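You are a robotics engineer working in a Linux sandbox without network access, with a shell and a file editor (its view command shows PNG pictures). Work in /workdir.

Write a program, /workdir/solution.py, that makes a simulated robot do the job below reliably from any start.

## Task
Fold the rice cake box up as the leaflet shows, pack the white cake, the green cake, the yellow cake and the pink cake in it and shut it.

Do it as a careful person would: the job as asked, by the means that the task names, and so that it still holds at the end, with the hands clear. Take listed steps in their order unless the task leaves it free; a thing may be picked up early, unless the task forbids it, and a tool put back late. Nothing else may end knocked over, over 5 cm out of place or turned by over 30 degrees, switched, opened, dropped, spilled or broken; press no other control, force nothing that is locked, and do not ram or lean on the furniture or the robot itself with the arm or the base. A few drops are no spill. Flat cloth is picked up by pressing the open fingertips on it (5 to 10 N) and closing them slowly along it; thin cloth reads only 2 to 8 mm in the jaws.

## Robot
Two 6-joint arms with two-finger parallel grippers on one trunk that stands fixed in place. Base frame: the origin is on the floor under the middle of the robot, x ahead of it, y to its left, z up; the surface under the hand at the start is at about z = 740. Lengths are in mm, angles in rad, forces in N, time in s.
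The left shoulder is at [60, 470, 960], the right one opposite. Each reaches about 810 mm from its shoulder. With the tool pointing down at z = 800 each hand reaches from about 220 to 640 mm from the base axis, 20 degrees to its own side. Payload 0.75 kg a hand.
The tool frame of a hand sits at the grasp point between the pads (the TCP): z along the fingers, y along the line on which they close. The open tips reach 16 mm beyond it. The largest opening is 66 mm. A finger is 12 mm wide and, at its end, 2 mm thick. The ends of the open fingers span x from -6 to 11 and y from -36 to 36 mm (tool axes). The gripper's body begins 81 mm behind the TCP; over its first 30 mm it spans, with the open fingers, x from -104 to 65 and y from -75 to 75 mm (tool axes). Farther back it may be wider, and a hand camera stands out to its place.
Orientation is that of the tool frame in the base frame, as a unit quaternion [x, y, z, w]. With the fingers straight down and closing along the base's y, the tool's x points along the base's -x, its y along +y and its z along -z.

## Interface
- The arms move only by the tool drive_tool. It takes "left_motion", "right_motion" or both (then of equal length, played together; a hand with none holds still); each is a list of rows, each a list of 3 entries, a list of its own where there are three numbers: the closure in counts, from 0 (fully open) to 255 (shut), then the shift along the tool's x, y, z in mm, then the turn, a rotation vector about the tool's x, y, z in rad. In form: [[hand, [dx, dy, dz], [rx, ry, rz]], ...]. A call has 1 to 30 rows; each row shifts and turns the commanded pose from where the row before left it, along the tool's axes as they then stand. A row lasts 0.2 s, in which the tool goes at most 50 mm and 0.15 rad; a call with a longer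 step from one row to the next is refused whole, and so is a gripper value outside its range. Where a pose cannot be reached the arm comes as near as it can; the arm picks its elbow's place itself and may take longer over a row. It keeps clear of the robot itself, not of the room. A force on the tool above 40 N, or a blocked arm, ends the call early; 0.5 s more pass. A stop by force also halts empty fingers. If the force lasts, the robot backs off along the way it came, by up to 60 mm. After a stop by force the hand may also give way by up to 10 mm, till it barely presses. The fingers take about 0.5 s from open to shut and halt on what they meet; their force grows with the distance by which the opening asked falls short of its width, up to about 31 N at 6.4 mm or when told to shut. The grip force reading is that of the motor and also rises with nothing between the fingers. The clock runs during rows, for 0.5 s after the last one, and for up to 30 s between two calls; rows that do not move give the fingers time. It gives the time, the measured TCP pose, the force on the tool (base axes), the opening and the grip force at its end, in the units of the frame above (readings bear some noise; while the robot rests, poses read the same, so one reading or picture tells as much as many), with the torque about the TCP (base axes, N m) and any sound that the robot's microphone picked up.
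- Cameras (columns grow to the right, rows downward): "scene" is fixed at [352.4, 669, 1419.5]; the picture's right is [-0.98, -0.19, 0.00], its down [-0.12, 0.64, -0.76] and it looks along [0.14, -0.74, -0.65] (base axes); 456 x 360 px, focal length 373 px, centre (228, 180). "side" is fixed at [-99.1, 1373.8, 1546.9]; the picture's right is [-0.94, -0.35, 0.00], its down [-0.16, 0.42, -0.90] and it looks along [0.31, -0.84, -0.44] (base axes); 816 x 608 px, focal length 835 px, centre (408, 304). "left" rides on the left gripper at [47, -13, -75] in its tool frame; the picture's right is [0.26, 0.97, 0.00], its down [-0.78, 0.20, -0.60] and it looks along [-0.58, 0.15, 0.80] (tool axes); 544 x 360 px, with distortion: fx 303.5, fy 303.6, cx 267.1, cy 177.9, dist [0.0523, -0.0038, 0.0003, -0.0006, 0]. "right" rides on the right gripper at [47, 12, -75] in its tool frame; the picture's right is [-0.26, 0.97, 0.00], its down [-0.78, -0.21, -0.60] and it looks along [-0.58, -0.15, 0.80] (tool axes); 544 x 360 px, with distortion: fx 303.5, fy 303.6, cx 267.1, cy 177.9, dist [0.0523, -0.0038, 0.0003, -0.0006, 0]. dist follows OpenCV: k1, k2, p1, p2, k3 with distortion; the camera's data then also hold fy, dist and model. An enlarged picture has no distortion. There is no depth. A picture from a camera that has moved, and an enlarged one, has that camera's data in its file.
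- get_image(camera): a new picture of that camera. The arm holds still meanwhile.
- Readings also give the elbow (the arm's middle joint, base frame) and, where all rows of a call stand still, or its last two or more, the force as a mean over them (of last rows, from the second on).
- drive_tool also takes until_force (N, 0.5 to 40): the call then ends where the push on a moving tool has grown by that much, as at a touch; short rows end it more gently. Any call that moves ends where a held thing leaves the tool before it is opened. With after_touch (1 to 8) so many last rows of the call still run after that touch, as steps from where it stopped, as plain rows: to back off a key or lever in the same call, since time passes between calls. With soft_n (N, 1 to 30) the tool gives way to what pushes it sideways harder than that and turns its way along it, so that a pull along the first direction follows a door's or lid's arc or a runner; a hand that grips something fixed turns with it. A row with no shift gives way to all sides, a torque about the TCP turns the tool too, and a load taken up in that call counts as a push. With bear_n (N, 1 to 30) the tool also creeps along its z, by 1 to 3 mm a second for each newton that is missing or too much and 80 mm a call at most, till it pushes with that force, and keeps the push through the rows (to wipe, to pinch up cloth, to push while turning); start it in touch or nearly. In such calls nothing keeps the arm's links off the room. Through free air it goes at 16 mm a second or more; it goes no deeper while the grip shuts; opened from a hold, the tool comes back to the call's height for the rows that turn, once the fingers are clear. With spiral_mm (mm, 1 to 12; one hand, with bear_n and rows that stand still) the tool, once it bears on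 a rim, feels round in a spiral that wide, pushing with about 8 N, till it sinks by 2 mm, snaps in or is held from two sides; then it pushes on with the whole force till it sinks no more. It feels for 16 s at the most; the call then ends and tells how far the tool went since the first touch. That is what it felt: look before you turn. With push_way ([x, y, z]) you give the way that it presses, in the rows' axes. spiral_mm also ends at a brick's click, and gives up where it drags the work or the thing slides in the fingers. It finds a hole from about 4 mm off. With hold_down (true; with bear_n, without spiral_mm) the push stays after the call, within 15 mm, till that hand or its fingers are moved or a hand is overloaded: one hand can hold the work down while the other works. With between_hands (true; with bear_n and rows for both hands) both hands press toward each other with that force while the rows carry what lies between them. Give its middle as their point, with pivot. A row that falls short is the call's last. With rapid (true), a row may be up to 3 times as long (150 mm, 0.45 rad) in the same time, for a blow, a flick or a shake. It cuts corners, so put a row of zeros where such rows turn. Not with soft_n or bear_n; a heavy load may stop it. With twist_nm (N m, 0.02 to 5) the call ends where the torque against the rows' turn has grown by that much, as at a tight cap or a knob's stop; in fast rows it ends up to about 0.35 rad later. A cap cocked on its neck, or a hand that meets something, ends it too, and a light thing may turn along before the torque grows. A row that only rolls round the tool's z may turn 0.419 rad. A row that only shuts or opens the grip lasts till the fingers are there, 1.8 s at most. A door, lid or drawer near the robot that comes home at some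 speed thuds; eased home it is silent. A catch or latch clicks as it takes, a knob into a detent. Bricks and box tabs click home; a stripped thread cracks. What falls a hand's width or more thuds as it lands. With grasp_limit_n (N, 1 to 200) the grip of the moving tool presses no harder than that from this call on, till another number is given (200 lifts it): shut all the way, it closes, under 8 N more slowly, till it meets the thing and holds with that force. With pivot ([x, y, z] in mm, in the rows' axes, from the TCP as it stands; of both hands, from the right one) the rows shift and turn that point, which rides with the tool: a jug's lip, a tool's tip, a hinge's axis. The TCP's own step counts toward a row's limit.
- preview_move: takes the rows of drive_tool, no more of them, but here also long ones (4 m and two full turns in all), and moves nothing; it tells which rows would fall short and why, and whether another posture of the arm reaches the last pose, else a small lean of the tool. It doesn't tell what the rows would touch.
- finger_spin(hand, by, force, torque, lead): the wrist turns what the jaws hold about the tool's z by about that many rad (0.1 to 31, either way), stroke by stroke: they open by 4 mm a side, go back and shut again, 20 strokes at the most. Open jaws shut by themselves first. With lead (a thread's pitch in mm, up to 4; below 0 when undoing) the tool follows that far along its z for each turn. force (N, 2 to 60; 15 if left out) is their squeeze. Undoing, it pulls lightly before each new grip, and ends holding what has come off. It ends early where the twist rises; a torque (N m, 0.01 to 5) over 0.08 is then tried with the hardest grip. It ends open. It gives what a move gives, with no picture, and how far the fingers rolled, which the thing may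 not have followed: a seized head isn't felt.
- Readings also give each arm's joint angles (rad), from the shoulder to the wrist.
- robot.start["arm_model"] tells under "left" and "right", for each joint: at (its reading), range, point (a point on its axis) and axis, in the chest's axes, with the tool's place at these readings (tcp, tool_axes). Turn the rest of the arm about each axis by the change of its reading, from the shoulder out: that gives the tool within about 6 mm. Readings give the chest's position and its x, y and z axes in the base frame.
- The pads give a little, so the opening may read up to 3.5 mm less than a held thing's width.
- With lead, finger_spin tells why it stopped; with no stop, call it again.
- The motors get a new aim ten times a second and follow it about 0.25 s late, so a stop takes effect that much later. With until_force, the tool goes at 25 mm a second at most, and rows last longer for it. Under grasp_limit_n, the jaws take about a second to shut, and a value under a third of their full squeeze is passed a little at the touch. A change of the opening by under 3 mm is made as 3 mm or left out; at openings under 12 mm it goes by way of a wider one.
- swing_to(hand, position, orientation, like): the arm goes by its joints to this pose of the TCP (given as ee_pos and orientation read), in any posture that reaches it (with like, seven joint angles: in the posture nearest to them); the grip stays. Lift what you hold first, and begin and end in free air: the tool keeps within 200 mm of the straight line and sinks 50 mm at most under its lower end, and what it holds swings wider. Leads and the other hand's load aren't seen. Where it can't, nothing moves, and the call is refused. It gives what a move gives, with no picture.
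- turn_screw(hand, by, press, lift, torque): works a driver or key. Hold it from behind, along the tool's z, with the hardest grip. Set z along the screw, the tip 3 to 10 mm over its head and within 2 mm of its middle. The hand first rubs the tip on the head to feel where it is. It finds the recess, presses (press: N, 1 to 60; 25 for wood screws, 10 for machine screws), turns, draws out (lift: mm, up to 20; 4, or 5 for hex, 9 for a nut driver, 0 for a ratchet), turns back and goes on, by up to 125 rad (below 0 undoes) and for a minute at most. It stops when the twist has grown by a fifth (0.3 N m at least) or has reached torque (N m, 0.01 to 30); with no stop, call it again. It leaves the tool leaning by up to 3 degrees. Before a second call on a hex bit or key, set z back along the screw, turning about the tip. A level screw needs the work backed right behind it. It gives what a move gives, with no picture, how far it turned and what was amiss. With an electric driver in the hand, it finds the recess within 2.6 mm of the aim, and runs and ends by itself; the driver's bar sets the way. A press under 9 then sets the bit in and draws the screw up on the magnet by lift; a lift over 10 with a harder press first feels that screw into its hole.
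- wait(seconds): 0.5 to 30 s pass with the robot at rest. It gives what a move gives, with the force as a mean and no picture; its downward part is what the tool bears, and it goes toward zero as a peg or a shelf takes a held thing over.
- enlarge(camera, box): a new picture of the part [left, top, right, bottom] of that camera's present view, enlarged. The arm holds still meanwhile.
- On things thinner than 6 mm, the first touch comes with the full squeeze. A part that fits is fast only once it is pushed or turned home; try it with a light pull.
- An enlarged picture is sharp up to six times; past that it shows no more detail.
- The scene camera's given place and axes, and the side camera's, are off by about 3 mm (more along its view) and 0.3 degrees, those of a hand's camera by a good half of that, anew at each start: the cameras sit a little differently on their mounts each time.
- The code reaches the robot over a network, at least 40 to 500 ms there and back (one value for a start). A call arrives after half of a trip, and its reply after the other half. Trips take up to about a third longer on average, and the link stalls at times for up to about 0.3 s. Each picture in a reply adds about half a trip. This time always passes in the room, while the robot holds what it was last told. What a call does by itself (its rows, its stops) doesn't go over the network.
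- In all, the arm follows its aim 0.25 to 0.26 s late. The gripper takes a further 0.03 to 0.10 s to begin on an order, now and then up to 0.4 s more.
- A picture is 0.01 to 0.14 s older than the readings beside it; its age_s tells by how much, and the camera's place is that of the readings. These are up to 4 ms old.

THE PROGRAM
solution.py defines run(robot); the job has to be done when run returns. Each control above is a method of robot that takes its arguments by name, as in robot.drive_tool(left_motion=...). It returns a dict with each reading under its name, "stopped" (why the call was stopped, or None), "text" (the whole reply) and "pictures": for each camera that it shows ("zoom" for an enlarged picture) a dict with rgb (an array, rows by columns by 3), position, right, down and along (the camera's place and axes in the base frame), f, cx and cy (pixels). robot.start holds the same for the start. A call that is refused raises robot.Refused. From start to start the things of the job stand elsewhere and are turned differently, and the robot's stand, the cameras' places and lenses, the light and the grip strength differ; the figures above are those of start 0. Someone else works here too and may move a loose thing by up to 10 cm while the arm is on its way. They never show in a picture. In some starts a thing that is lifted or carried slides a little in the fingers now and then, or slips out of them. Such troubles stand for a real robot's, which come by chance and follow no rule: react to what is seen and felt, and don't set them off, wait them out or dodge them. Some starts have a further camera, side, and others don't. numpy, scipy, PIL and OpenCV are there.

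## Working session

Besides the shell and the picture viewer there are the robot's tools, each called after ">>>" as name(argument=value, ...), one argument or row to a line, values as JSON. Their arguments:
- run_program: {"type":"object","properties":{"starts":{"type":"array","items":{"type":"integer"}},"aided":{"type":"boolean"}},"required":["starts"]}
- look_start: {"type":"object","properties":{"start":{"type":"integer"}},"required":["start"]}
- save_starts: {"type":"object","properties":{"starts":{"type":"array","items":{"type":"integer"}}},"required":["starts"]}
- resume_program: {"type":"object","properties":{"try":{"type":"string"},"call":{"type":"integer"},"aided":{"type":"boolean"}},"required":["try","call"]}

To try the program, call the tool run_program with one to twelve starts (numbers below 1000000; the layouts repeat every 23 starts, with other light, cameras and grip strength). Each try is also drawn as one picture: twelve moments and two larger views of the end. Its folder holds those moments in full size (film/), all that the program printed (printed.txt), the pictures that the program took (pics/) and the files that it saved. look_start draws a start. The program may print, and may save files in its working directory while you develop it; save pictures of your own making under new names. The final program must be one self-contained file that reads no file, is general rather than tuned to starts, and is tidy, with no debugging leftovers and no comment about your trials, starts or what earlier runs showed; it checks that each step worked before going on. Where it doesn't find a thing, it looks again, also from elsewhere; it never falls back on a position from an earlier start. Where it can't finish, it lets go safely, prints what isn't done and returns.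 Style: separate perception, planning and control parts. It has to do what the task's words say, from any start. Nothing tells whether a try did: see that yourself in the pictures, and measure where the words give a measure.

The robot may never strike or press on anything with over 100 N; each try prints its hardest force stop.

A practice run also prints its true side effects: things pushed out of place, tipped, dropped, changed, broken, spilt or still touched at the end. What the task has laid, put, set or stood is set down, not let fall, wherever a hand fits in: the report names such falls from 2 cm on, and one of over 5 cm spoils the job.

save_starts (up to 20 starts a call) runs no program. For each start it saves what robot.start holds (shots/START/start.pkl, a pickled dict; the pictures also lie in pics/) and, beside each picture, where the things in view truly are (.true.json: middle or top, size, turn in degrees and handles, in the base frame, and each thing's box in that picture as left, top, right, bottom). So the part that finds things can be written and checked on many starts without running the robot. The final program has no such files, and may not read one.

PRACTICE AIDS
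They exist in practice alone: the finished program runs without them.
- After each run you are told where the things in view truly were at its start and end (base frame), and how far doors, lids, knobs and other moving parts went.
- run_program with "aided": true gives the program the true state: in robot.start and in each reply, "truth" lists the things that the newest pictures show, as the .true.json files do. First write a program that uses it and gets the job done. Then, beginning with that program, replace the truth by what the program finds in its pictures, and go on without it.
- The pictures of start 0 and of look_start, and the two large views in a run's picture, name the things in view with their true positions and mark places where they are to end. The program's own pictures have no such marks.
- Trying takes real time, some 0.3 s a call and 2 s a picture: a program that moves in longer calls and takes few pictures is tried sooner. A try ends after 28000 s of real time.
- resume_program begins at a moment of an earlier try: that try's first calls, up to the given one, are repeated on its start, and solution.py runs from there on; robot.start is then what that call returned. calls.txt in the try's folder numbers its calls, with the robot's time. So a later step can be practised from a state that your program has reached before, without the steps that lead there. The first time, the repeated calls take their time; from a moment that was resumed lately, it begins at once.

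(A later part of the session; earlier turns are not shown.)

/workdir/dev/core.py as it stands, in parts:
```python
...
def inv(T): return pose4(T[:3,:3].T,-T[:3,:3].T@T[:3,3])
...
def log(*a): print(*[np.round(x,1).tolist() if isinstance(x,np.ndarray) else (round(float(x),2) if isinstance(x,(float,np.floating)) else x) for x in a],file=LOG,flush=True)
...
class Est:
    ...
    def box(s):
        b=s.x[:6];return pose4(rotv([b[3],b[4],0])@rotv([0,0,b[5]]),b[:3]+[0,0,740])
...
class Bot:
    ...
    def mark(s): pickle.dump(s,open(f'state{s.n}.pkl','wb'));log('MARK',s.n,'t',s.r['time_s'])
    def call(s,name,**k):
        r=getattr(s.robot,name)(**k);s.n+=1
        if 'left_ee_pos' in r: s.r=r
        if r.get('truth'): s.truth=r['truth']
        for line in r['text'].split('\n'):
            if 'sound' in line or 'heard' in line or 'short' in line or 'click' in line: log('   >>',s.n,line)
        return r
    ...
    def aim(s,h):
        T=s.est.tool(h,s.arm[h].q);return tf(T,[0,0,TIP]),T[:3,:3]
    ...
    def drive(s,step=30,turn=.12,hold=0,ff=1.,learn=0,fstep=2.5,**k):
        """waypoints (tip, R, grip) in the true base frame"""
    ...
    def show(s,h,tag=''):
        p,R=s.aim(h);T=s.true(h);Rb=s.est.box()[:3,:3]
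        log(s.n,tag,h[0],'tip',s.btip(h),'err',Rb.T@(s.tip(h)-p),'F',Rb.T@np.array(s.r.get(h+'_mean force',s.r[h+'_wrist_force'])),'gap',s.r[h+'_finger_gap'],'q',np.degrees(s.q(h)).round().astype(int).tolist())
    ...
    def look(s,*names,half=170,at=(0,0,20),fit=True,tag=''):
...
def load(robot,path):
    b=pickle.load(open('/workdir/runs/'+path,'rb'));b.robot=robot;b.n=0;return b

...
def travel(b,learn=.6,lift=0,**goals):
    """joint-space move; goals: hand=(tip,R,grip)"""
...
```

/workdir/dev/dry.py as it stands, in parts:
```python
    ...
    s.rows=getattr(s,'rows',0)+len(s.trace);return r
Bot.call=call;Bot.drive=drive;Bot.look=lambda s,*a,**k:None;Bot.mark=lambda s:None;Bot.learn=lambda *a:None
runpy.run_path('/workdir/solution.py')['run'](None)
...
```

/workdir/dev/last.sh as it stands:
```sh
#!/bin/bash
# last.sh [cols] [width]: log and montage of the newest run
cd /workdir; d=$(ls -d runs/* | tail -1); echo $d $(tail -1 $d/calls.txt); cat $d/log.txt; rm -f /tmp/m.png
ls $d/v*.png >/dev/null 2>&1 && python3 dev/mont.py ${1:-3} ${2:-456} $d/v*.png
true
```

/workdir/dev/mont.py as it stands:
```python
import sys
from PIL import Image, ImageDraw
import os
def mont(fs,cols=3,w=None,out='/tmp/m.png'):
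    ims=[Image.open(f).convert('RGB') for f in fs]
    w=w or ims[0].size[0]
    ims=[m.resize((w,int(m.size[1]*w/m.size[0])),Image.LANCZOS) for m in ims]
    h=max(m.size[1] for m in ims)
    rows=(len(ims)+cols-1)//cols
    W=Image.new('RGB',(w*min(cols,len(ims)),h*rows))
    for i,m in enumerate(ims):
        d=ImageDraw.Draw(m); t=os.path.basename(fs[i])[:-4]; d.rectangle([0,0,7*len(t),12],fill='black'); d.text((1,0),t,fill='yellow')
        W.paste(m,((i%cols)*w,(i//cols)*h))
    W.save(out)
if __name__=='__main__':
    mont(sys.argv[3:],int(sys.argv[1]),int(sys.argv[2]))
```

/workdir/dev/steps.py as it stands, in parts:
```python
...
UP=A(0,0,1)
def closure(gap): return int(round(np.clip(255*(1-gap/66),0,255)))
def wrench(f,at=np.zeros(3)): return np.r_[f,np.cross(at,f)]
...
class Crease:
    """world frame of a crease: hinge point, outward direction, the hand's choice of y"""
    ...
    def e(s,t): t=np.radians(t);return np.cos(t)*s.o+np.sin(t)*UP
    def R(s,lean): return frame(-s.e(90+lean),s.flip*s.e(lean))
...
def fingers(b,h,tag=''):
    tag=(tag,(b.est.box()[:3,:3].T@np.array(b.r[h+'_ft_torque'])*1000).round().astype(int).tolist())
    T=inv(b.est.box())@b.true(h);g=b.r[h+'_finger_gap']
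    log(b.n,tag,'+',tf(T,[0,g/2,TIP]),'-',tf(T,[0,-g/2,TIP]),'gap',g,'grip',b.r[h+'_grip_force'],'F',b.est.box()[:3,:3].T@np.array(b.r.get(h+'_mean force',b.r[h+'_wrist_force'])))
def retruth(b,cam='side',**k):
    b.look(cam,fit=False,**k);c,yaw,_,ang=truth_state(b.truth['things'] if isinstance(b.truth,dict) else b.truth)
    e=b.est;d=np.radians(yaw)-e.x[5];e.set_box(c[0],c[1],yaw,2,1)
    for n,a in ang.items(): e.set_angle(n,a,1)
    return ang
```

>>> resume_program(
  try="016_start1",
  call=24,
  aided=true,
)

```text
start 1: the program ran to its end; ended at 85 s after 28 calls; force stops 0; side effects: none; picture: runs/021_start1/film.png
truly, at the start (base frame, mm): rice cake box middle [379.0, 185.0, 741.0], turned -81.0 degrees; white cake middle [490.0, -224.0, 767.0], turned 96.0 degrees; rice cake box inside top [380.0, 185.0, 743.0], turned -81.0 degrees; green cake middle [477.0, -129.0, 767.0], turned 104.0 degrees; yellow cake middle [395.0, -237.0, 767.0], turned 92.0 degrees; pink cake middle [381.0, -142.0, 767.0], turned 100.0 degrees; cake board middle [436.0, -183.0, 746.0], turned 98.0 degrees; rice cake box right front ear middle [290.0, 59.0, 741.0], turned to -0.0 degrees (shut 90.0, open 0.0); rice cake box wall top middle [246.0, 164.0, 741.0], turned to -0.0 degrees (shut 90.0, open 0.0); rice cake box front wall middle [274.0, 169.0, 741.0], turned to -0.0 degrees (shut 90.0, open 0.0); rice cake box inner wall middle [219.0, 160.0, 741.0], turned to -0.0 degrees (shut 90.0, open 0.0); rice cake box right side middle [396.0, 75.0, 741.0], turned to 0.0 degrees (shut 90.0, open 0.0); rice cake box left front ear middle [255.0, 278.0, 741.0], turned to -0.0 degrees (shut 90.0, open 0.0); rice cake box left side middle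 [362.0, 295.0, 741.0], turned to 0.0 degrees (shut 90.0, open 0.0); rice cake box right back ear middle [500.0, 92.0, 741.0], turned to 0.0 degrees (shut 90.0, open 0.0); rice cake box back wall middle [484.0, 202.0, 741.0], turned to -0.0 degrees (shut 90.0, open 0.0)
truly, at the end (base frame, mm): rice cake box middle [387.0, 196.0, 742.0], turned -82.0 degrees; white cake middle [490.0, -224.0, 767.0], turned 96.0 degrees; rice cake box inside top [389.0, 197.0, 743.0], turned -82.0 degrees; green cake middle [477.0, -129.0, 767.0], turned 104.0 degrees; yellow cake middle [395.0, -237.0, 767.0], turned 92.0 degrees; pink cake middle [381.0, -142.0, 767.0], turned 100.0 degrees; rice cake box left lid wing middle [582.0, 325.0, 742.0], turned to 0.4 degrees (shut 90.0, open 0.0); rice cake box lid middle [592.0, 225.0, 741.0], turned to 0.2 degrees (shut 90.0, open 0.0); rice cake box left back ear middle [477.0, 321.0, 745.0], turned to 0.0 degrees (shut 90.0, open 0.0); rice cake box lid flap middle [688.0, 238.0, 742.0], turned to 0.4 degrees (shut 90.0, open 0.0); rice cake box back wall middle [492.0, 211.0, 742.0], turned to -0.2 degrees (shut 90.0, open 0.0); rice cake box right lid wing middle [609.0, 125.0, 742.0], turned to 0.6 degrees (shut 90.0, open 0.0); rice cake box left side middle [372.0, 306.0, 745.0], turned to 7.3 degrees (shut 90.0, open 0.0); cake board middle [436.0, -183.0, 746.0], turned 98.0 degrees; rice cake box right back ear middle [507.0, 101.0, 742.0], turned to 0.3 degrees (shut 90.0, open 0.0); rice cake box right side middle [402.0, 86.0, 742.0], turned to 0.2 degrees (shut 90.0, open 0.0)
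truly, parts that move: rice cake box right front ear turns from 90 (shut) to 0 (open) degrees: -0 at the start, -0 to 0.4 on the way, 0.4 at the end; rice cake box wall top turns from 90 (shut) to 0 (open) degrees: -0 at the start, -0 to -0 on the way, -0 at the end; rice cake box front wall turns from 90 (shut) to 0 (open) degrees: -0 at the start, -0 to 0.9 on the way, 0 at the end; rice cake box inner wall turns from 90 (shut) to 0 (open) degrees: -0 at the start, -0 to -0 on the way, -0 at the end; rice cake box right side turns from 90 (shut) to 0 (open) degrees: 0 at the start, 0 to 0.9 on the way, 0.2 at the end; rice cake box left front ear turns from 90 (shut) to 0 (open) degrees: -0 at the start, -0 to -0 on the way, -0 at the end; rice cake box left side turns from 90 (shut) to 0 (open) degrees: 0 at the start, 0 to 24.3 on the way, 7.3 at the end; rice cake box right back ear turns from 90 (shut) to 0 (open) degrees: 0 at the start, 0 to 0.5 on the way, 0.3 at the end
```

```bash
cd /workdir; dev/last.sh 4 280 | cut -c1-300
```

```text
runs/021_start1 52 84.8 s enlarge
4 ('pressed', [906, 235, 180]) + [-0.9, 139.9, -0.1] - [-2.0, 74.7, 2.7] gap 65.3 grip 0.0 F [0.0, -3.9, 25.0]
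5 ('shut', [-713, -32, -160]) + [-0.5, 136.6, 0.6] - [-1.4, 77.7, 2.9] gap 59.0 grip 15.8 F [-5.7, 3.0, 18.9]
time_s: 48.5
left_ee_pos: [362.7, 296.9, 758.9]
left_orientation: [-0.131, 0.991, -0.032, -0.022]
left_wrist_force: [-5.8, 2.2, 18.4]
left_mean force: [-6.07, 2.08, 18.94]
left_ft_torque: [-0.7, -0.14, -0.16]
left_finger_gap: 59.0
left_grip_force: 15.8
left_joint angles: [0.475, 0.436, 0.0, 2.112, 0
6 (10, [-833, 47, -450]) + [-0.4, 134.9, 13.6] - [-1.3, 77.5, 3.1] gap 58.4 grip 14.9 F [-7.9, 6.4, 21.3]
7 (20, [-540, 42, -40]) + [-0.4, 132.8, 20.5] - [0.7, 87.8, 3.5] gap 48.1 grip 14.9 F [-5.4, 11.9, 24.5]
9  l tip [1.4, 104.5, 50.4] err [1.4, 2.7, -2.5] F [-0.3, 0.6, -3.3] gap 65.7 q [37, 27, 106, -11, 64, 58]
10  TRUE [382.0, 179.0, 741.0] 9.0 0 front=1 sideL=7
MARK 10 t 55.2
14 ('pressed', [-429, -155, -130]) + [-0.1, -75.4, 3.1] - [1.5, -140.2, -0.3] gap 64.9 grip 0.1 F [-4.7, 12.0, 15.4]
15 ('shut', [55, -39, 10]) + [-1.5, -87.5, 2.9] - [-0.4, -128.9, 1.3] gap 41.4 grip 2.8 F [2.8, -4.7, 5.5]
time_s: 63.8
left_ee_pos: [400.7, 78.7, 759.5]
left_orientation: [-0.141, 0.989, 0.008, -0.04]
left_wrist_force: [-1.5, 0.2, 2.1]
left_mean force: [3.46, -4.22, 5.46]
left_ft_torque: [0.06, -0.03, 0.01]
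left_finger_gap: 41.4
left_grip_force: 2.8
left_joint angles: [0.833, 0.878, 0.0, 1.204, 0.063, 1
16 (10, [300, 165, 10]) + [0.7, -99.8, 2.3] - [0.9, -114.5, 4.9] gap 14.9 grip 1.3 F [-0.9, 1.1, 16.7]
18  l tip [3.0, -107.5, 34.5] err [3.0, -4.0, -13.6] F [0.1, 1.0, -3.3] gap 65.5 q [45, 40, 82, 12, 51, 54]
19  TRUE [382.0, 200.0, 742.0] 8.0 0 sideL=7
MARK 19 t 68.7
23 ('pressed', [-724, 21, -90]) + [213.6, 129.2, 0.5] - [212.4, 63.8, 2.9] gap 65.5 grip 0.1 F [-8.2, 2.9, 20.6]
24 ('shut', [-513, -59, -100]) + [214.5, 118.4, 1.9] - [213.3, 64.6, 3.4] gap 53.8 grip 11.8 F [-10.1, 4.6, 17.0]
time_s: 78.5
left_ee_pos: [579.6, 327.4, 759.7]
left_orientation: [-0.107, 0.993, -0.042, -0.022]
left_wrist_force: [-10.1, 2.9, 17.2]
left_mean force: [-10.59, 3.14, 16.96]
left_ft_torque: [-0.5, -0.13, -0.1]
left_finger_gap: 53.8
left_grip_force: 11.8
left_joint angles: [0.232, 0.916, 0.0, 1.127, 
25 (10, [10, -1, -80]) + [211.6, 87.4, 6.0] - [211.6, 71.4, 3.1] gap 16.2 grip 0.2 F [-3.2, 0.9, 9.1]
27  l tip [213.9, 85.5, 42.5] err [-1.1, -6.0, -5.5] F [3.7, -2.0, -2.4] gap 65.9 q [18, 54, 55, -5, 78, 32]
28  TRUE [387.0, 196.0, 742.0] 8.0 0 sideL=7
MARK 28 t 84.5
```

```bash
cd /workdir; cat > solution.py <<'E'
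import sys; sys.path.insert(0,'/workdir/dev')
from steps import *
def run(robot):
    b=load(robot,'021_start1/state10.pkl');e=b.est;h='left'
    N,S,d,l0=12,4,12,-3
    c=Crease(b,(0,86.5),(0,1),49.3)
    a=c.H-d*c.o+1.5*UP;mid=a+33*c.e(l0)
    travel(b,lift=0,**{h:(mid+30*UP,c.R(l0),0)})
    b.drive(learn=.8,**{h:[(mid+15*UP,)]});b.drive(learn=.8,**{h:[(mid+6*UP,)]})
    gap=lambda l:c.r*np.sqrt(1-((7.5+d*np.sin(np.radians(l))+1.5)/c.r)**2)+d*np.cos(np.radians(l))-1
    pose=lambda l,g,k=1:(a+gap(l)/2*c.e(l),c.R(l),g,wrench(-N*UP,-k*gap(l)/2*c.e(l)))
    b.drive(step=4,fstep=4,**{h:[(mid,),(mid,None,None,wrench(-N*UP,-30*c.o))]});fingers(b,h,'pressed')
    b.arm[h].grip=255;r=b.drive(hold=5,grasp_limit_n=S,**{h:[pose(l0,255)]});fingers(b,h,'shut');b.look('side',at=(0,130,18),half=25,fit=False)
    for l in(10,20,30,38):
        g0=b.r[h+'_finger_gap'];r=b.drive(turn=.1,**{h:[pose(l,255)]});fingers(b,h,l);b.look('side',at=(0,128,20+l/2),half=25,fit=False)
        if b.r[h+'_finger_gap']<g0-5 or r['stopped']: break
    b.arm[h].grip=0;b.drive(hold=2,**{h:[(None,)]});b.drive(fstep=30,learn=1,**{h:[(b.aim(h)[0]+15*UP,None,None,0),(b.aim(h)[0]+40*UP,None,0)]});b.show(h)
    ang=retruth(b,half=200);b.mark()
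E
```

```text
(no output)
```

>>> resume_program(
  try="021_start1",
  call=34,
  aided=true,
)

```text
start 1: the program ran to its end; ended at 74 s after 15 calls; force stops 0; side effects: none; picture: runs/022_start1/film.png
truly, at the start (base frame, mm): rice cake box middle [379.0, 185.0, 741.0], turned -81.0 degrees; white cake middle [490.0, -224.0, 767.0], turned 96.0 degrees; rice cake box inside top [380.0, 185.0, 743.0], turned -81.0 degrees; green cake middle [477.0, -129.0, 767.0], turned 104.0 degrees; yellow cake middle [395.0, -237.0, 767.0], turned 92.0 degrees; pink cake middle [381.0, -142.0, 767.0], turned 100.0 degrees; cake board middle [436.0, -183.0, 746.0], turned 98.0 degrees; rice cake box right front ear middle [290.0, 59.0, 741.0], turned to -0.0 degrees (shut 90.0, open 0.0); rice cake box wall top middle [246.0, 164.0, 741.0], turned to -0.0 degrees (shut 90.0, open 0.0); rice cake box front wall middle [274.0, 169.0, 741.0], turned to -0.0 degrees (shut 90.0, open 0.0); rice cake box inner wall middle [219.0, 160.0, 741.0], turned to -0.0 degrees (shut 90.0, open 0.0); rice cake box right side middle [396.0, 75.0, 741.0], turned to 0.0 degrees (shut 90.0, open 0.0); rice cake box left front ear middle [255.0, 278.0, 741.0], turned to -0.0 degrees (shut 90.0, open 0.0); rice cake box left side middle [362.0, 295.0, 741.0], turned to 0.0 degrees (shut 90.0, open 0.0); rice cake box right back ear middle [500.0, 92.0, 741.0], turned to 0.0 degrees (shut 90.0, open 0.0); rice cake box back wall middle [484.0, 202.0, 741.0], turned to -0.0 degrees (shut 90.0, open 0.0)
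truly, at the end (base frame, mm): rice cake box middle [388.0, 165.0, 741.0], turned -79.0 degrees; white cake middle [490.0, -224.0, 767.0], turned 96.0 degrees; rice cake box inside top [390.0, 165.0, 743.0], turned -79.0 degrees; green cake middle [477.0, -129.0, 767.0], turned 104.0 degrees; yellow cake middle [395.0, -237.0, 767.0], turned 92.0 degrees; pink cake middle [381.0, -142.0, 767.0], turned 100.0 degrees; rice cake box left side middle [368.0, 273.0, 749.0], turned to 16.6 degrees (shut 90.0, open 0.0); rice cake box left front ear middle [262.0, 253.0, 748.0], turned to -0.0 degrees (shut 90.0, open 0.0); rice cake box left back ear middle [472.0, 293.0, 748.0], turned to 0.0 degrees (shut 90.0, open 0.0); rice cake box front wall middle [284.0, 145.0, 742.0], turned to 0.4 degrees (shut 90.0, open 0.0); rice cake box back wall middle [493.0, 185.0, 742.0], turned to 0.0 degrees (shut 90.0, open 0.0); rice cake box wall top middle [257.0, 140.0, 742.0], turned to -0.1 degrees (shut 90.0, open 0.0); rice cake box inner wall middle [230.0, 135.0, 742.0], turned to -0.0 degrees (shut 90.0, open 0.0); rice cake box right side middle [409.0, 56.0, 742.0], turned to 0.1 degrees (shut 90.0, open 0.0); rice cake box left lid wing middle [576.0, 304.0, 742.0], turned to 0.1 degrees (shut 90.0, open 0.0); cake board middle [436.0, -183.0, 746.0], turned 98.0 degrees
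truly, parts that move: rice cake box right front ear turns from 90 (shut) to 0 (open) degrees: -0 at the start, -0 to -0 on the way, -0 at the end; rice cake box wall top turns from 90 (shut) to 0 (open) degrees: -0 at the start, -0.1 to -0 on the way, -0.1 at the end; rice cake box front wall turns from 90 (shut) to 0 (open) degrees: -0 at the start, -0 to 0.9 on the way, 0.4 at the end; rice cake box inner wall turns from 90 (shut) to 0 (open) degrees: -0 at the start, -0 to -0 on the way, -0 at the end; rice cake box right side turns from 90 (shut) to 0 (open) degrees: 0 at the start, 0 to 0.1 on the way, 0.1 at the end; rice cake box left front ear turns from 90 (shut) to 0 (open) degrees: -0 at the start, -0 to -0 on the way, -0 at the end; rice cake box left side turns from 90 (shut) to 0 (open) degrees: 0 at the start, 0 to 36.9 on the way, 16.6 at the end; rice cake box right back ear turns from 90 (shut) to 0 (open) degrees: 0 at the start, 0 to 0 on the way, 0 at the end
```

```bash
cd /workdir; dev/last.sh 3 360 | cut -c1-300
```

```text
runs/022_start1 49 73.5 s enlarge
4 ('pressed', [439, -39, 190]) + [-0.9, 144.0, 0.3] - [-1.1, 78.1, 3.1] gap 65.9 grip 0.9 F [-1.3, 1.9, 18.8]
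5 ('shut', [-413, 76, -60]) + [-0.9, 135.0, 0.8] - [-1.2, 78.7, 2.6] gap 56.3 grip 3.6 F [-5.7, 6.6, 16.5]
6  TRUE [382.0, 179.0, 741.0] 9.0 0 sideL=7
7 (10, [-507, 121, -310]) + [-1.3, 132.4, 12.9] - [-1.5, 77.9, 2.7] gap 55.4 grip 4.4 F [-5.0, 8.2, 17.8]
8  TRUE [383.0, 179.0, 741.0] 9.0 0 sideL=22
9 (20, [-536, 65, -330]) + [-1.1, 127.4, 21.6] - [-0.3, 76.0, 3.1] gap 54.6 grip 2.6 F [-4.0, 10.5, 15.9]
10  TRUE [385.0, 177.0, 741.0] 10.0 0 sideL=33
11 (30, [-191, 71, -170]) + [-2.1, 120.3, 27.2] - [-0.8, 78.0, 3.2] gap 48.7 grip 2.4 F [-1.7, 10.3, 14.9]
12  TRUE [387.0, 173.0, 741.0] 11.0 0 sideL=37
14  l tip [-1.6, 91.3, 54.7] err [-1.6, -7.6, -2.4] F [-0.6, 1.0, -2.8] gap 65.7 q [41, 33, 97, -14, 76, 63]
15  TRUE [388.0, 165.0, 741.0] 11.0 0 sideL=17
MARK 15 t 73.2
```

View /tmp/m.png

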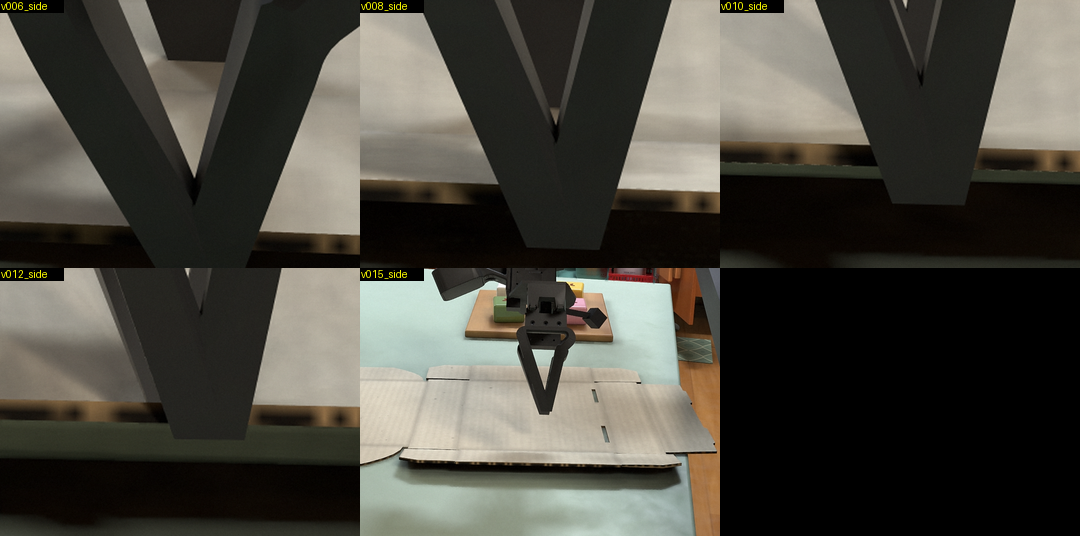

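```bash
cd /workdir; cat >> dev/steps.py <<'E'
def overfold(b,h,c,t0,top,depth=14,start=48,back=90):
    edge=lambda t:c.H+c.r*c.e(t)
    R=c.R(start-90);n=c.e(start-90);g=30
    depth=min(depth,(c.r*np.sin(np.radians(t0))-4)/np.sin(np.radians(start-4.5)))
    B=edge(t0)+1.5*c.e(t0-90)-depth*c.e(start-4.5)
    mid=B+2.5*n-g/2*n
    travel(b,lift=10,**{h:(mid+25*c.e(start)+10*UP,R,closure(g))})
    b.drive(learn=.8,**{h:[(mid+14*c.e(start),)]});b.drive(step=8,hold=1,**{h:[(mid,)]});fingers(b,h,'under')
    g1=3+depth*np.tan(np.radians(start-t0))*.8
    b.drive(step=6,**{h:[(B-g1/2*n,None,closure(g1+4))]})
    rp=c.r-depth;b.arm[h].grip=255
    b.drive(step=6,grasp_limit_n=8,hold=2,**{h:[(edge(t)-depth*c.e(start),) for t in np.linspace(t0,start,5)[1:]]});fingers(b,h,'pinched')
    b.look('side',at=tf(inv(b.est.box()),c.H),half=90,fit=False)
    b.drive(turn=.149,grasp_limit_n=20,hold=1,**{h:[(c.H+rp*c.e(t),c.R(t-90)) for t in np.linspace(start,top,12)[1:]]});fingers(b,h,'over')
    b.look('side',at=tf(inv(b.est.box()),c.H),half=90,fit=False)
    b.drive(turn=.149,**{h:[(c.H+rp*c.e(t),c.R(t-90)) for t in np.linspace(top,back,7)[1:]]});fingers(b,h,'back')
    b.arm[h].grip=closure(25);b.drive(hold=1,**{h:[(None,)]});b.drive(learn=.7,**{h:[(c.H+(c.r+25)*c.e(back),)]})
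E
cat > solution.py <<'E'
import sys; sys.path.insert(0,'/workdir/dev')
from steps import *
def run(robot):
    b=load(robot,'022_start1/state15.pkl');e=b.est;h='left'
    c=Crease(b,(0,86.5),(0,1),49.3)
    overfold(b,h,c,17,135);b.mark()
    retruth(b,half=200);b.mark()
E
sed -i "s/^Bot.call=call/import steps;steps.retruth=lambda *a,**k:{n:0 for n in JOINTS};steps.fingers=lambda *a:None\nBot.call=call/" dev/dry.py; python3 dev/dry.py 2>&1 | tail -5
```

```text
 dry ok
```

>>> resume_program(
  try="022_start1",
  call=49,
  aided=true,
)

```text
start 1: the program ran to its end; ended at 95 s after 12 calls; force stops 0; side effects: none; picture: runs/023_start1/film.png
truly, at the start (base frame, mm): rice cake box middle [379.0, 185.0, 741.0], turned -81.0 degrees; white cake middle [490.0, -224.0, 767.0], turned 96.0 degrees; rice cake box inside top [380.0, 185.0, 743.0], turned -81.0 degrees; green cake middle [477.0, -129.0, 767.0], turned 104.0 degrees; yellow cake middle [395.0, -237.0, 767.0], turned 92.0 degrees; pink cake middle [381.0, -142.0, 767.0], turned 100.0 degrees; cake board middle [436.0, -183.0, 746.0], turned 98.0 degrees; rice cake box right front ear middle [290.0, 59.0, 741.0], turned to -0.0 degrees (shut 90.0, open 0.0); rice cake box wall top middle [246.0, 164.0, 741.0], turned to -0.0 degrees (shut 90.0, open 0.0); rice cake box front wall middle [274.0, 169.0, 741.0], turned to -0.0 degrees (shut 90.0, open 0.0); rice cake box inner wall middle [219.0, 160.0, 741.0], turned to -0.0 degrees (shut 90.0, open 0.0); rice cake box right side middle [396.0, 75.0, 741.0], turned to 0.0 degrees (shut 90.0, open 0.0); rice cake box left front ear middle [255.0, 278.0, 741.0], turned to -0.0 degrees (shut 90.0, open 0.0); rice cake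 box left side middle [362.0, 295.0, 741.0], turned to 0.0 degrees (shut 90.0, open 0.0); rice cake box right back ear middle [500.0, 92.0, 741.0], turned to 0.0 degrees (shut 90.0, open 0.0); rice cake box back wall middle [484.0, 202.0, 741.0], turned to -0.0 degrees (shut 90.0, open 0.0)
truly, at the end (base frame, mm): rice cake box middle [384.0, 166.0, 742.0], turned -79.0 degrees; white cake middle [490.0, -224.0, 767.0], turned 96.0 degrees; rice cake box inside top [386.0, 167.0, 743.0], turned -79.0 degrees; green cake middle [477.0, -129.0, 767.0], turned 104.0 degrees; yellow cake middle [395.0, -237.0, 767.0], turned 92.0 degrees; pink cake middle [381.0, -142.0, 767.0], turned 100.0 degrees; rice cake box left side middle [366.0, 260.0, 765.0], turned to 70.0 degrees (shut 90.0, open 0.0); rice cake box left back ear middle [470.0, 280.0, 765.0], turned to -0.0 degrees (shut 90.0, open 0.0); rice cake box left front ear middle [260.0, 239.0, 765.0], turned to -0.2 degrees (shut 90.0, open 0.0); rice cake box back wall middle [488.0, 187.0, 742.0], turned to -0.0 degrees (shut 90.0, open 0.0); rice cake box front wall middle [280.0, 146.0, 742.0], turned to 0.2 degrees (shut 90.0, open 0.0); rice cake box wall top middle [253.0, 141.0, 742.0], turned to -0.1 degrees (shut 90.0, open 0.0); rice cake box inner wall middle [226.0, 135.0, 742.0], turned to -0.0 degrees (shut 90.0, open 0.0); rice cake box right side middle [406.0, 57.0, 742.0], turned to 1.1 degrees (shut 90.0, open 0.0); rice cake box left lid wing middle [571.0, 306.0, 742.0], turned to 0.1 degrees (shut 90.0, open 0.0); cake board middle [436.0, -183.0, 746.0], turned 98.0 degrees
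truly, parts that move: rice cake box right front ear turns from 90 (shut) to 0 (open) degrees: -0 at the start, -0 to 0.1 on the way, 0.1 at the end; rice cake box wall top turns from 90 (shut) to 0 (open) degrees: -0 at the start, -0.1 to -0 on the way, -0.1 at the end; rice cake box front wall turns from 90 (shut) to 0 (open) degrees: -0 at the start, -0 to 0.8 on the way, 0.2 at the end; rice cake box inner wall turns from 90 (shut) to 0 (open) degrees: -0 at the start, -0 to -0 on the way, -0 at the end; rice cake box right side turns from 90 (shut) to 0 (open) degrees: 0 at the start, 0 to 1.1 on the way, 1.1 at the end; rice cake box left front ear turns from 90 (shut) to 0 (open) degrees: -0 at the start, -0.2 to -0 on the way, -0.2 at the end; rice cake box left side turns from 90 (shut) to 0 (open) degrees: 0 at the start, 0 to 133.5 on the way, 70 at the end; rice cake box right back ear turns from 90 (shut) to 0 (open) degrees: 0 at the start, 0 to 1.1 on the way, 1.1 at the end
```

```bash
cd /workdir; dev/last.sh 3 360 | cut -c1-300
```

```text
runs/023_start1 61 94.5 s enlarge
3 ('under', [-28, 16, 70]) + [1.0, 126.1, 3.7] - [1.0, 104.7, 23.0] gap 28.8 grip 0.0 F [-3.8, 2.7, 2.5]
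5 ('pinched', [-128, 25, -180]) + [1.4, 113.2, 27.2] - [1.4, 108.9, 31.1] gap 5.9 grip 6.3 F [-0.9, 1.5, -4.4]
6  TRUE [390.0, 159.0, 749.0] 11.0 3 sideL=26
7 ('over', [-131, -97, -190]) + [-0.9, 62.6, 28.1] - [-0.9, 61.1, 26.7] gap 2.1 grip 19.0 F [-4.6, 5.7, 5.7]
8  TRUE [385.0, 165.0, 741.0] 11.0 0 sideL=134 sideR=1 bearR=1
9 ('back', [7, -124, 20]) + [-0.6, 91.0, 37.7] - [-0.6, 88.9, 37.6] gap 2.1 grip 18.5 F [4.3, -4.8, -1.9]
MARK 11 t 94.2
12  TRUE [384.0, 166.0, 742.0] 11.0 0 sideL=70 sideR=1
MARK 12 t 94.2
```

View /tmp/m.png

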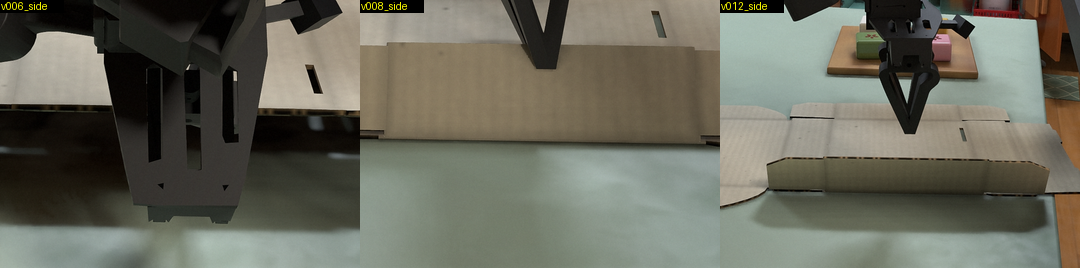

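```bash
cd /workdir; cat > solution.py <<'E'
import sys; sys.path.insert(0,'/workdir/dev')
from steps import *
def run(robot):
    b=load(robot,'023_start1/state12.pkl');e=b.est;h='left'
    c=Crease(b,(0,86.5),(0,1),49.3);rp=33
    b.drive(learn=.8,**{h:[(c.H+65*c.e(80),c.R(-10),closure(45))]});b.drive(**{h:[(c.H+rp*c.e(80),)]})
    for top,wait in((110,0),(110,2),(110,4),(110,10),(110,20),(125,10)):
        b.arm[h].grip=255;b.drive(hold=3,grasp_limit_n=20,**{h:[(None,)]})
        b.drive(turn=.149,**{h:[(c.H+rp*c.e(t),c.R(t-90)) for t in np.linspace(80,top,5)[1:]]});t0=b.r['time_s']
        b.look('side',at=(0,86,20),half=90,fit=False)
        if wait: b.call('wait',seconds=wait)
        b.arm[h].grip=closure(50);b.drive(turn=.149,**{h:[(c.H+rp*c.e(t),c.R(t-90)) for t in np.linspace(top,80,5)[1:]]});log('held',b.r['time_s']-t0)
        b.look('side',at=(0,86,20),half=90,fit=False)
    b.call('wait',seconds=30);b.look('side',at=(0,86,20),half=90,fit=False)
    b.drive(learn=.8,**{h:[(c.H+75*c.e(85),)]});retruth(b,half=200);b.mark()
E
```

```text
(no output)
```

>>> resume_program(
  try="023_start1",
  call=61,
  aided=true,
)

```text
start 1: the program ran to its end; ended at 227 s after 41 calls; force stops 0; side effects: none; picture: runs/024_start1/film.png
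truly, at the start (base frame, mm): rice cake box middle [379.0, 185.0, 741.0], turned -81.0 degrees; white cake middle [490.0, -224.0, 767.0], turned 96.0 degrees; rice cake box inside top [380.0, 185.0, 743.0], turned -81.0 degrees; green cake middle [477.0, -129.0, 767.0], turned 104.0 degrees; yellow cake middle [395.0, -237.0, 767.0], turned 92.0 degrees; pink cake middle [381.0, -142.0, 767.0], turned 100.0 degrees; cake board middle [436.0, -183.0, 746.0], turned 98.0 degrees; rice cake box right front ear middle [290.0, 59.0, 741.0], turned to -0.0 degrees (shut 90.0, open 0.0); rice cake box wall top middle [246.0, 164.0, 741.0], turned to -0.0 degrees (shut 90.0, open 0.0); rice cake box front wall middle [274.0, 169.0, 741.0], turned to -0.0 degrees (shut 90.0, open 0.0); rice cake box inner wall middle [219.0, 160.0, 741.0], turned to -0.0 degrees (shut 90.0, open 0.0); rice cake box right side middle [396.0, 75.0, 741.0], turned to 0.0 degrees (shut 90.0, open 0.0); rice cake box left front ear middle [255.0, 278.0, 741.0], turned to -0.0 degrees (shut 90.0, open 0.0); rice cake box left side middle [362.0, 295.0, 741.0], turned to 0.0 degrees (shut 90.0, open 0.0); rice cake box right back ear middle [500.0, 92.0, 741.0], turned to 0.0 degrees (shut 90.0, open 0.0); rice cake box back wall middle [484.0, 202.0, 741.0], turned to -0.0 degrees (shut 90.0, open 0.0)
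truly, at the end (base frame, mm): rice cake box middle [397.0, 157.0, 741.0], turned -76.0 degrees; white cake middle [490.0, -224.0, 767.0], turned 96.0 degrees; rice cake box inside top [399.0, 157.0, 743.0], turned -76.0 degrees; green cake middle [477.0, -129.0, 767.0], turned 104.0 degrees; yellow cake middle [395.0, -237.0, 767.0], turned 92.0 degrees; pink cake middle [381.0, -142.0, 767.0], turned 100.0 degrees; rice cake box left side middle [374.0, 249.0, 765.0], turned to 70.0 degrees (shut 90.0, open 0.0); rice cake box left front ear middle [270.0, 223.0, 765.0], turned to -0.2 degrees (shut 90.0, open 0.0); rice cake box left back ear middle [477.0, 274.0, 765.0], turned to -0.0 degrees (shut 90.0, open 0.0); rice cake box front wall middle [294.0, 131.0, 742.0], turned to 0.1 degrees (shut 90.0, open 0.0); rice cake box back wall middle [500.0, 183.0, 741.0], turned to -0.0 degrees (shut 90.0, open 0.0); rice cake box wall top middle [267.0, 124.0, 742.0], turned to -0.0 degrees (shut 90.0, open 0.0); rice cake box inner wall middle [240.0, 118.0, 742.0], turned to -0.0 degrees (shut 90.0, open 0.0); cake board middle [436.0, -183.0, 746.0], turned 98.0 degrees; rice cake box left lid wing middle [577.0, 306.0, 742.0], turned to 0.1 degrees (shut 90.0, open 0.0); rice cake box right side middle [424.0, 49.0, 742.0], turned to 0.9 degrees (shut 90.0, open 0.0)
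truly, parts that move: rice cake box right front ear turns from 90 (shut) to 0 (open) degrees: -0 at the start, -0 to 0.1 on the way, 0.1 at the end; rice cake box wall top turns from 90 (shut) to 0 (open) degrees: -0 at the start, -0.1 to -0 on the way, -0 at the end; rice cake box front wall turns from 90 (shut) to 0 (open) degrees: -0 at the start, -0 to 0.4 on the way, 0.1 at the end; rice cake box inner wall turns from 90 (shut) to 0 (open) degrees: -0 at the start, -0 to -0 on the way, -0 at the end; rice cake box right side turns from 90 (shut) to 0 (open) degrees: 0 at the start, 0 to 1.1 on the way, 0.9 at the end; rice cake box left front ear turns from 90 (shut) to 0 (open) degrees: -0 at the start, -0.2 to -0 on the way, -0.2 at the end; rice cake box left side turns from 90 (shut) to 0 (open) degrees: 0 at the start, 0 to 133.5 on the way, 70 at the end; rice cake box right back ear turns from 90 (shut) to 0 (open) degrees: 0 at the start, 0 to 1.1 on the way, 1 at the end
```

```bash
cd /workdir; dev/last.sh 3 360 | cut -c1-300
```

```text
runs/024_start1 102 226.6 s enlarge
5  TRUE [386.0, 163.0, 741.0] 11.0 0 sideL=108 sideR=1 bearR=1
held 2.1
7  TRUE [387.0, 162.0, 742.0] 12.0 0 sideL=70 sideR=1
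10  TRUE [389.0, 166.0, 741.0] 12.0 0 sideL=109 sideR=1 bearR=1
held 4.9
13  TRUE [389.0, 164.0, 741.0] 13.0 0 sideL=70 sideR=1
16  TRUE [391.0, 167.0, 741.0] 12.0 0 sideL=109 sideR=1 bearR=1
held 7.0
19  TRUE [391.0, 164.0, 742.0] 13.0 0 sideL=70 sideR=1
22  TRUE [391.0, 167.0, 741.0] 12.0 0 sideL=109 sideR=1 bearR=1
held 13.0
25  TRUE [391.0, 162.0, 742.0] 12.0 0 sideL=70 sideR=1
28  TRUE [393.0, 167.0, 741.0] 12.0 0 sideL=109 sideR=1 bearR=1
held 22.9
31  TRUE [393.0, 166.0, 741.0] 12.0 0 sideL=70 sideR=1
34  TRUE [395.0, 168.0, 741.0] 12.0 0 sideL=124 sideR=1 bearR=1
held 13.8
37  TRUE [397.0, 157.0, 741.0] 14.0 0 sideL=70 sideR=1
39  TRUE [397.0, 157.0, 741.0] 14.0 0 sideL=70 sideR=1
41  TRUE [397.0, 157.0, 741.0] 14.0 0 sideL=70 sideR=1
MARK 41 t 226.3
```

```bash
cd /workdir
cat > solution.py <<'E'
import sys; sys.path.insert(0,'/workdir/dev')
from steps import *
def run(robot):
    b=load(robot,'024_start1/state41.pkl');e=b.est;h='left'
    for top in (148,162,176):
        c=Crease(b,(0,86.5),(0,1),49.3);rp=38
        b.drive(learn=.8,**{h:[(c.H+70*c.e(80),c.R(-10),closure(45))]});b.drive(**{h:[(c.H+rp*c.e(80),)]})
        b.arm[h].grip=255;b.drive(hold=3,grasp_limit_n=15,**{h:[(None,)]})
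        b.drive(turn=.149,**{h:[(c.H+rp*c.e(t),c.R(t-90)) for t in np.linspace(80,128,7)[1:]]})
        g=12;B=lambda t,l:(c.H+rp*c.e(t)+1.5*c.e(t-90)-g/2*c.e(l),c.R(l),closure(g))
        b.arm[h].grip=closure(g)
        b.drive(turn=.149,step=6,hold=1,**{h:[B(t,l) for t,l in zip(np.linspace(130,top,5),np.linspace(38,15,5))]});fingers(b,h)
        b.look('side',at=(0,66,20),half=90,fit=False)
        b.drive(learn=.8,**{h:[B(130,15),(c.H+65*c.e(110),c.R(0)),(c.H+75*c.e(85),)]});retruth(b,half=200);b.mark()
E
python3 dev/dry.py 2>&1 | tail -5
```

```text
 dry ok
```

>>> resume_program(
  try="024_start1",
  call=102,
  aided=true,
)

```text
start 1: the program ran to its end; ended at 269 s after 24 calls; force stops 0; side effects: cake box left side is still touched; picture: runs/025_start1/film.png
truly, at the start (base frame, mm): rice cake box middle [379.0, 185.0, 741.0], turned -81.0 degrees; white cake middle [490.0, -224.0, 767.0], turned 96.0 degrees; rice cake box inside top [380.0, 185.0, 743.0], turned -81.0 degrees; green cake middle [477.0, -129.0, 767.0], turned 104.0 degrees; yellow cake middle [395.0, -237.0, 767.0], turned 92.0 degrees; pink cake middle [381.0, -142.0, 767.0], turned 100.0 degrees; cake board middle [436.0, -183.0, 746.0], turned 98.0 degrees; rice cake box right front ear middle [290.0, 59.0, 741.0], turned to -0.0 degrees (shut 90.0, open 0.0); rice cake box wall top middle [246.0, 164.0, 741.0], turned to -0.0 degrees (shut 90.0, open 0.0); rice cake box front wall middle [274.0, 169.0, 741.0], turned to -0.0 degrees (shut 90.0, open 0.0); rice cake box inner wall middle [219.0, 160.0, 741.0], turned to -0.0 degrees (shut 90.0, open 0.0); rice cake box right side middle [396.0, 75.0, 741.0], turned to 0.0 degrees (shut 90.0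, open 0.0); rice cake box left front ear middle [255.0, 278.0, 741.0], turned to -0.0 degrees (shut 90.0, open 0.0); rice cake box left side middle [362.0, 295.0, 741.0], turned to 0.0 degrees (shut 90.0, open 0.0); rice cake box right back ear middle [500.0, 92.0, 741.0], turned to 0.0 degrees (shut 90.0, open 0.0); rice cake box back wall middle [484.0, 202.0, 741.0], turned to -0.0 degrees (shut 90.0, open 0.0)
truly, at the end (base frame, mm): rice cake box middle [423.0, 73.0, 742.0], turned -75.0 degrees; white cake middle [490.0, -224.0, 767.0], turned 96.0 degrees; rice cake box inside top [425.0, 74.0, 744.0], turned -75.0 degrees; green cake middle [476.0, -129.0, 767.0], turned 104.0 degrees; yellow cake middle [395.0, -238.0, 767.0], turned 92.0 degrees; pink cake middle [381.0, -143.0, 767.0], turned 100.0 degrees; rice cake box left side middle [401.0, 158.0, 768.0], turned to 87.7 degrees (shut 90.0, open 0.0); rice cake box left front ear middle [297.0, 131.0, 768.0], turned to -1.1 degrees (shut 90.0, open 0.0); rice cake box left back ear middle [503.0, 185.0, 768.0], turned to -1.1 degrees (shut 90.0, open 0.0); rice cake box front wall middle [321.0, 46.0, 742.0], turned to 0.1 degrees (shut 90.0, open 0.0); rice cake box back wall middle [526.0, 100.0, 742.0], turned to -0.0 degrees (shut 90.0, open 0.0); rice cake box wall top middle [294.0, 39.0, 742.0], turned to 0.0 degrees (shut 90.0, open 0.0); rice cake box inner wall middle [267.0, 32.0, 742.0], turned to 0.0 degrees (shut 90.0, open 0.0); rice cake box right side middle [452.0, -34.0, 742.0], turned to 0.7 degrees (shut 90.0, open 0.0); rice cake box left lid wing middle [601.0, 224.0, 743.0], turned to 0.1 degrees (shut 90.0, open 0.0); rice cake box right front ear middle [348.0, -61.0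, 742.0], turned to 0.8 degrees (shut 90.0, open 0.0)
truly, parts that move: rice cake box right front ear turns from 90 (shut) to 0 (open) degrees: -0 at the start, -0 to 0.8 on the way, 0.8 at the end; rice cake box wall top turns from 90 (shut) to 0 (open) degrees: -0 at the start, -0.1 to -0 on the way, 0 at the end; rice cake box front wall turns from 90 (shut) to 0 (open) degrees: -0 at the start, -0 to 0.2 on the way, 0.1 at the end; rice cake box inner wall turns from 90 (shut) to 0 (open) degrees: -0 at the start, -0 to -0 on the way, 0 at the end; rice cake box right side turns from 90 (shut) to 0 (open) degrees: 0 at the start, 0 to 1.1 on the way, 0.7 at the end; rice cake box left front ear turns from 90 (shut) to 0 (open) degrees: -0 at the start, -3.1 to -0 on the way, -1.1 at the end; rice cake box left side turns from 90 (shut) to 0 (open) degrees: 0 at the start, 0 to 136.9 on the way, 87.7 at the end; rice cake box right back ear turns from 90 (shut) to 0 (open) degrees: 0 at the start, 0 to 1.1 on the way, 0.9 at the end
```

```bash
cd /workdir; dev/last.sh 3 360 | cut -c1-300
```

```text
runs/025_start1 126 268.8 s enlarge
5 ('', [51, -2, 50]) + [-1.7, 56.7, 20.5] - [-1.7, 44.9, 17.3] gap 12.2 grip 0.1 F [4.2, -6.7, -0.8]
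6  TRUE [408.0, 117.0, 742.0] 16.0 0 sideL=84 sideR=1 bearR=1
8  TRUE [405.0, 122.0, 742.0] 15.0 0 sideL=70 sideR=1
MARK 8 t 240.6
13 ('', [48, -13, 80]) + [-1.0, 53.6, 11.2] - [-1.0, 41.6, 8.0] gap 12.4 grip 0.8 F [3.8, -7.4, -0.0]
14  TRUE [424.0, 84.0, 741.0] 19.0 0 sideL=89 sideR=1
16  TRUE [413.0, 92.0, 742.0] 15.0 0 sideL=71 sideR=1
MARK 16 t 254.0
21 ('', [210, -67, 0]) + [2.1, 50.2, 17.7] - [2.1, 37.0, 14.3] gap 13.7 grip 12.8 F [-2.4, 4.6, 12.5]
22  TRUE [422.0, 74.0, 741.0] 15.0 0 sideL=137 fearL=-3 fearR=1 bearL=-3 bearR=1
STOP 23 stopped in row 3 (left hand): the held thing left the tool; the commanded pose is now the measured one
24  TRUE [423.0, 73.0, 742.0] 15.0 1 sideL=88 sideR=1 fearL=-1 fearR=1 bearL=-1
MARK 24 t 268.4
```

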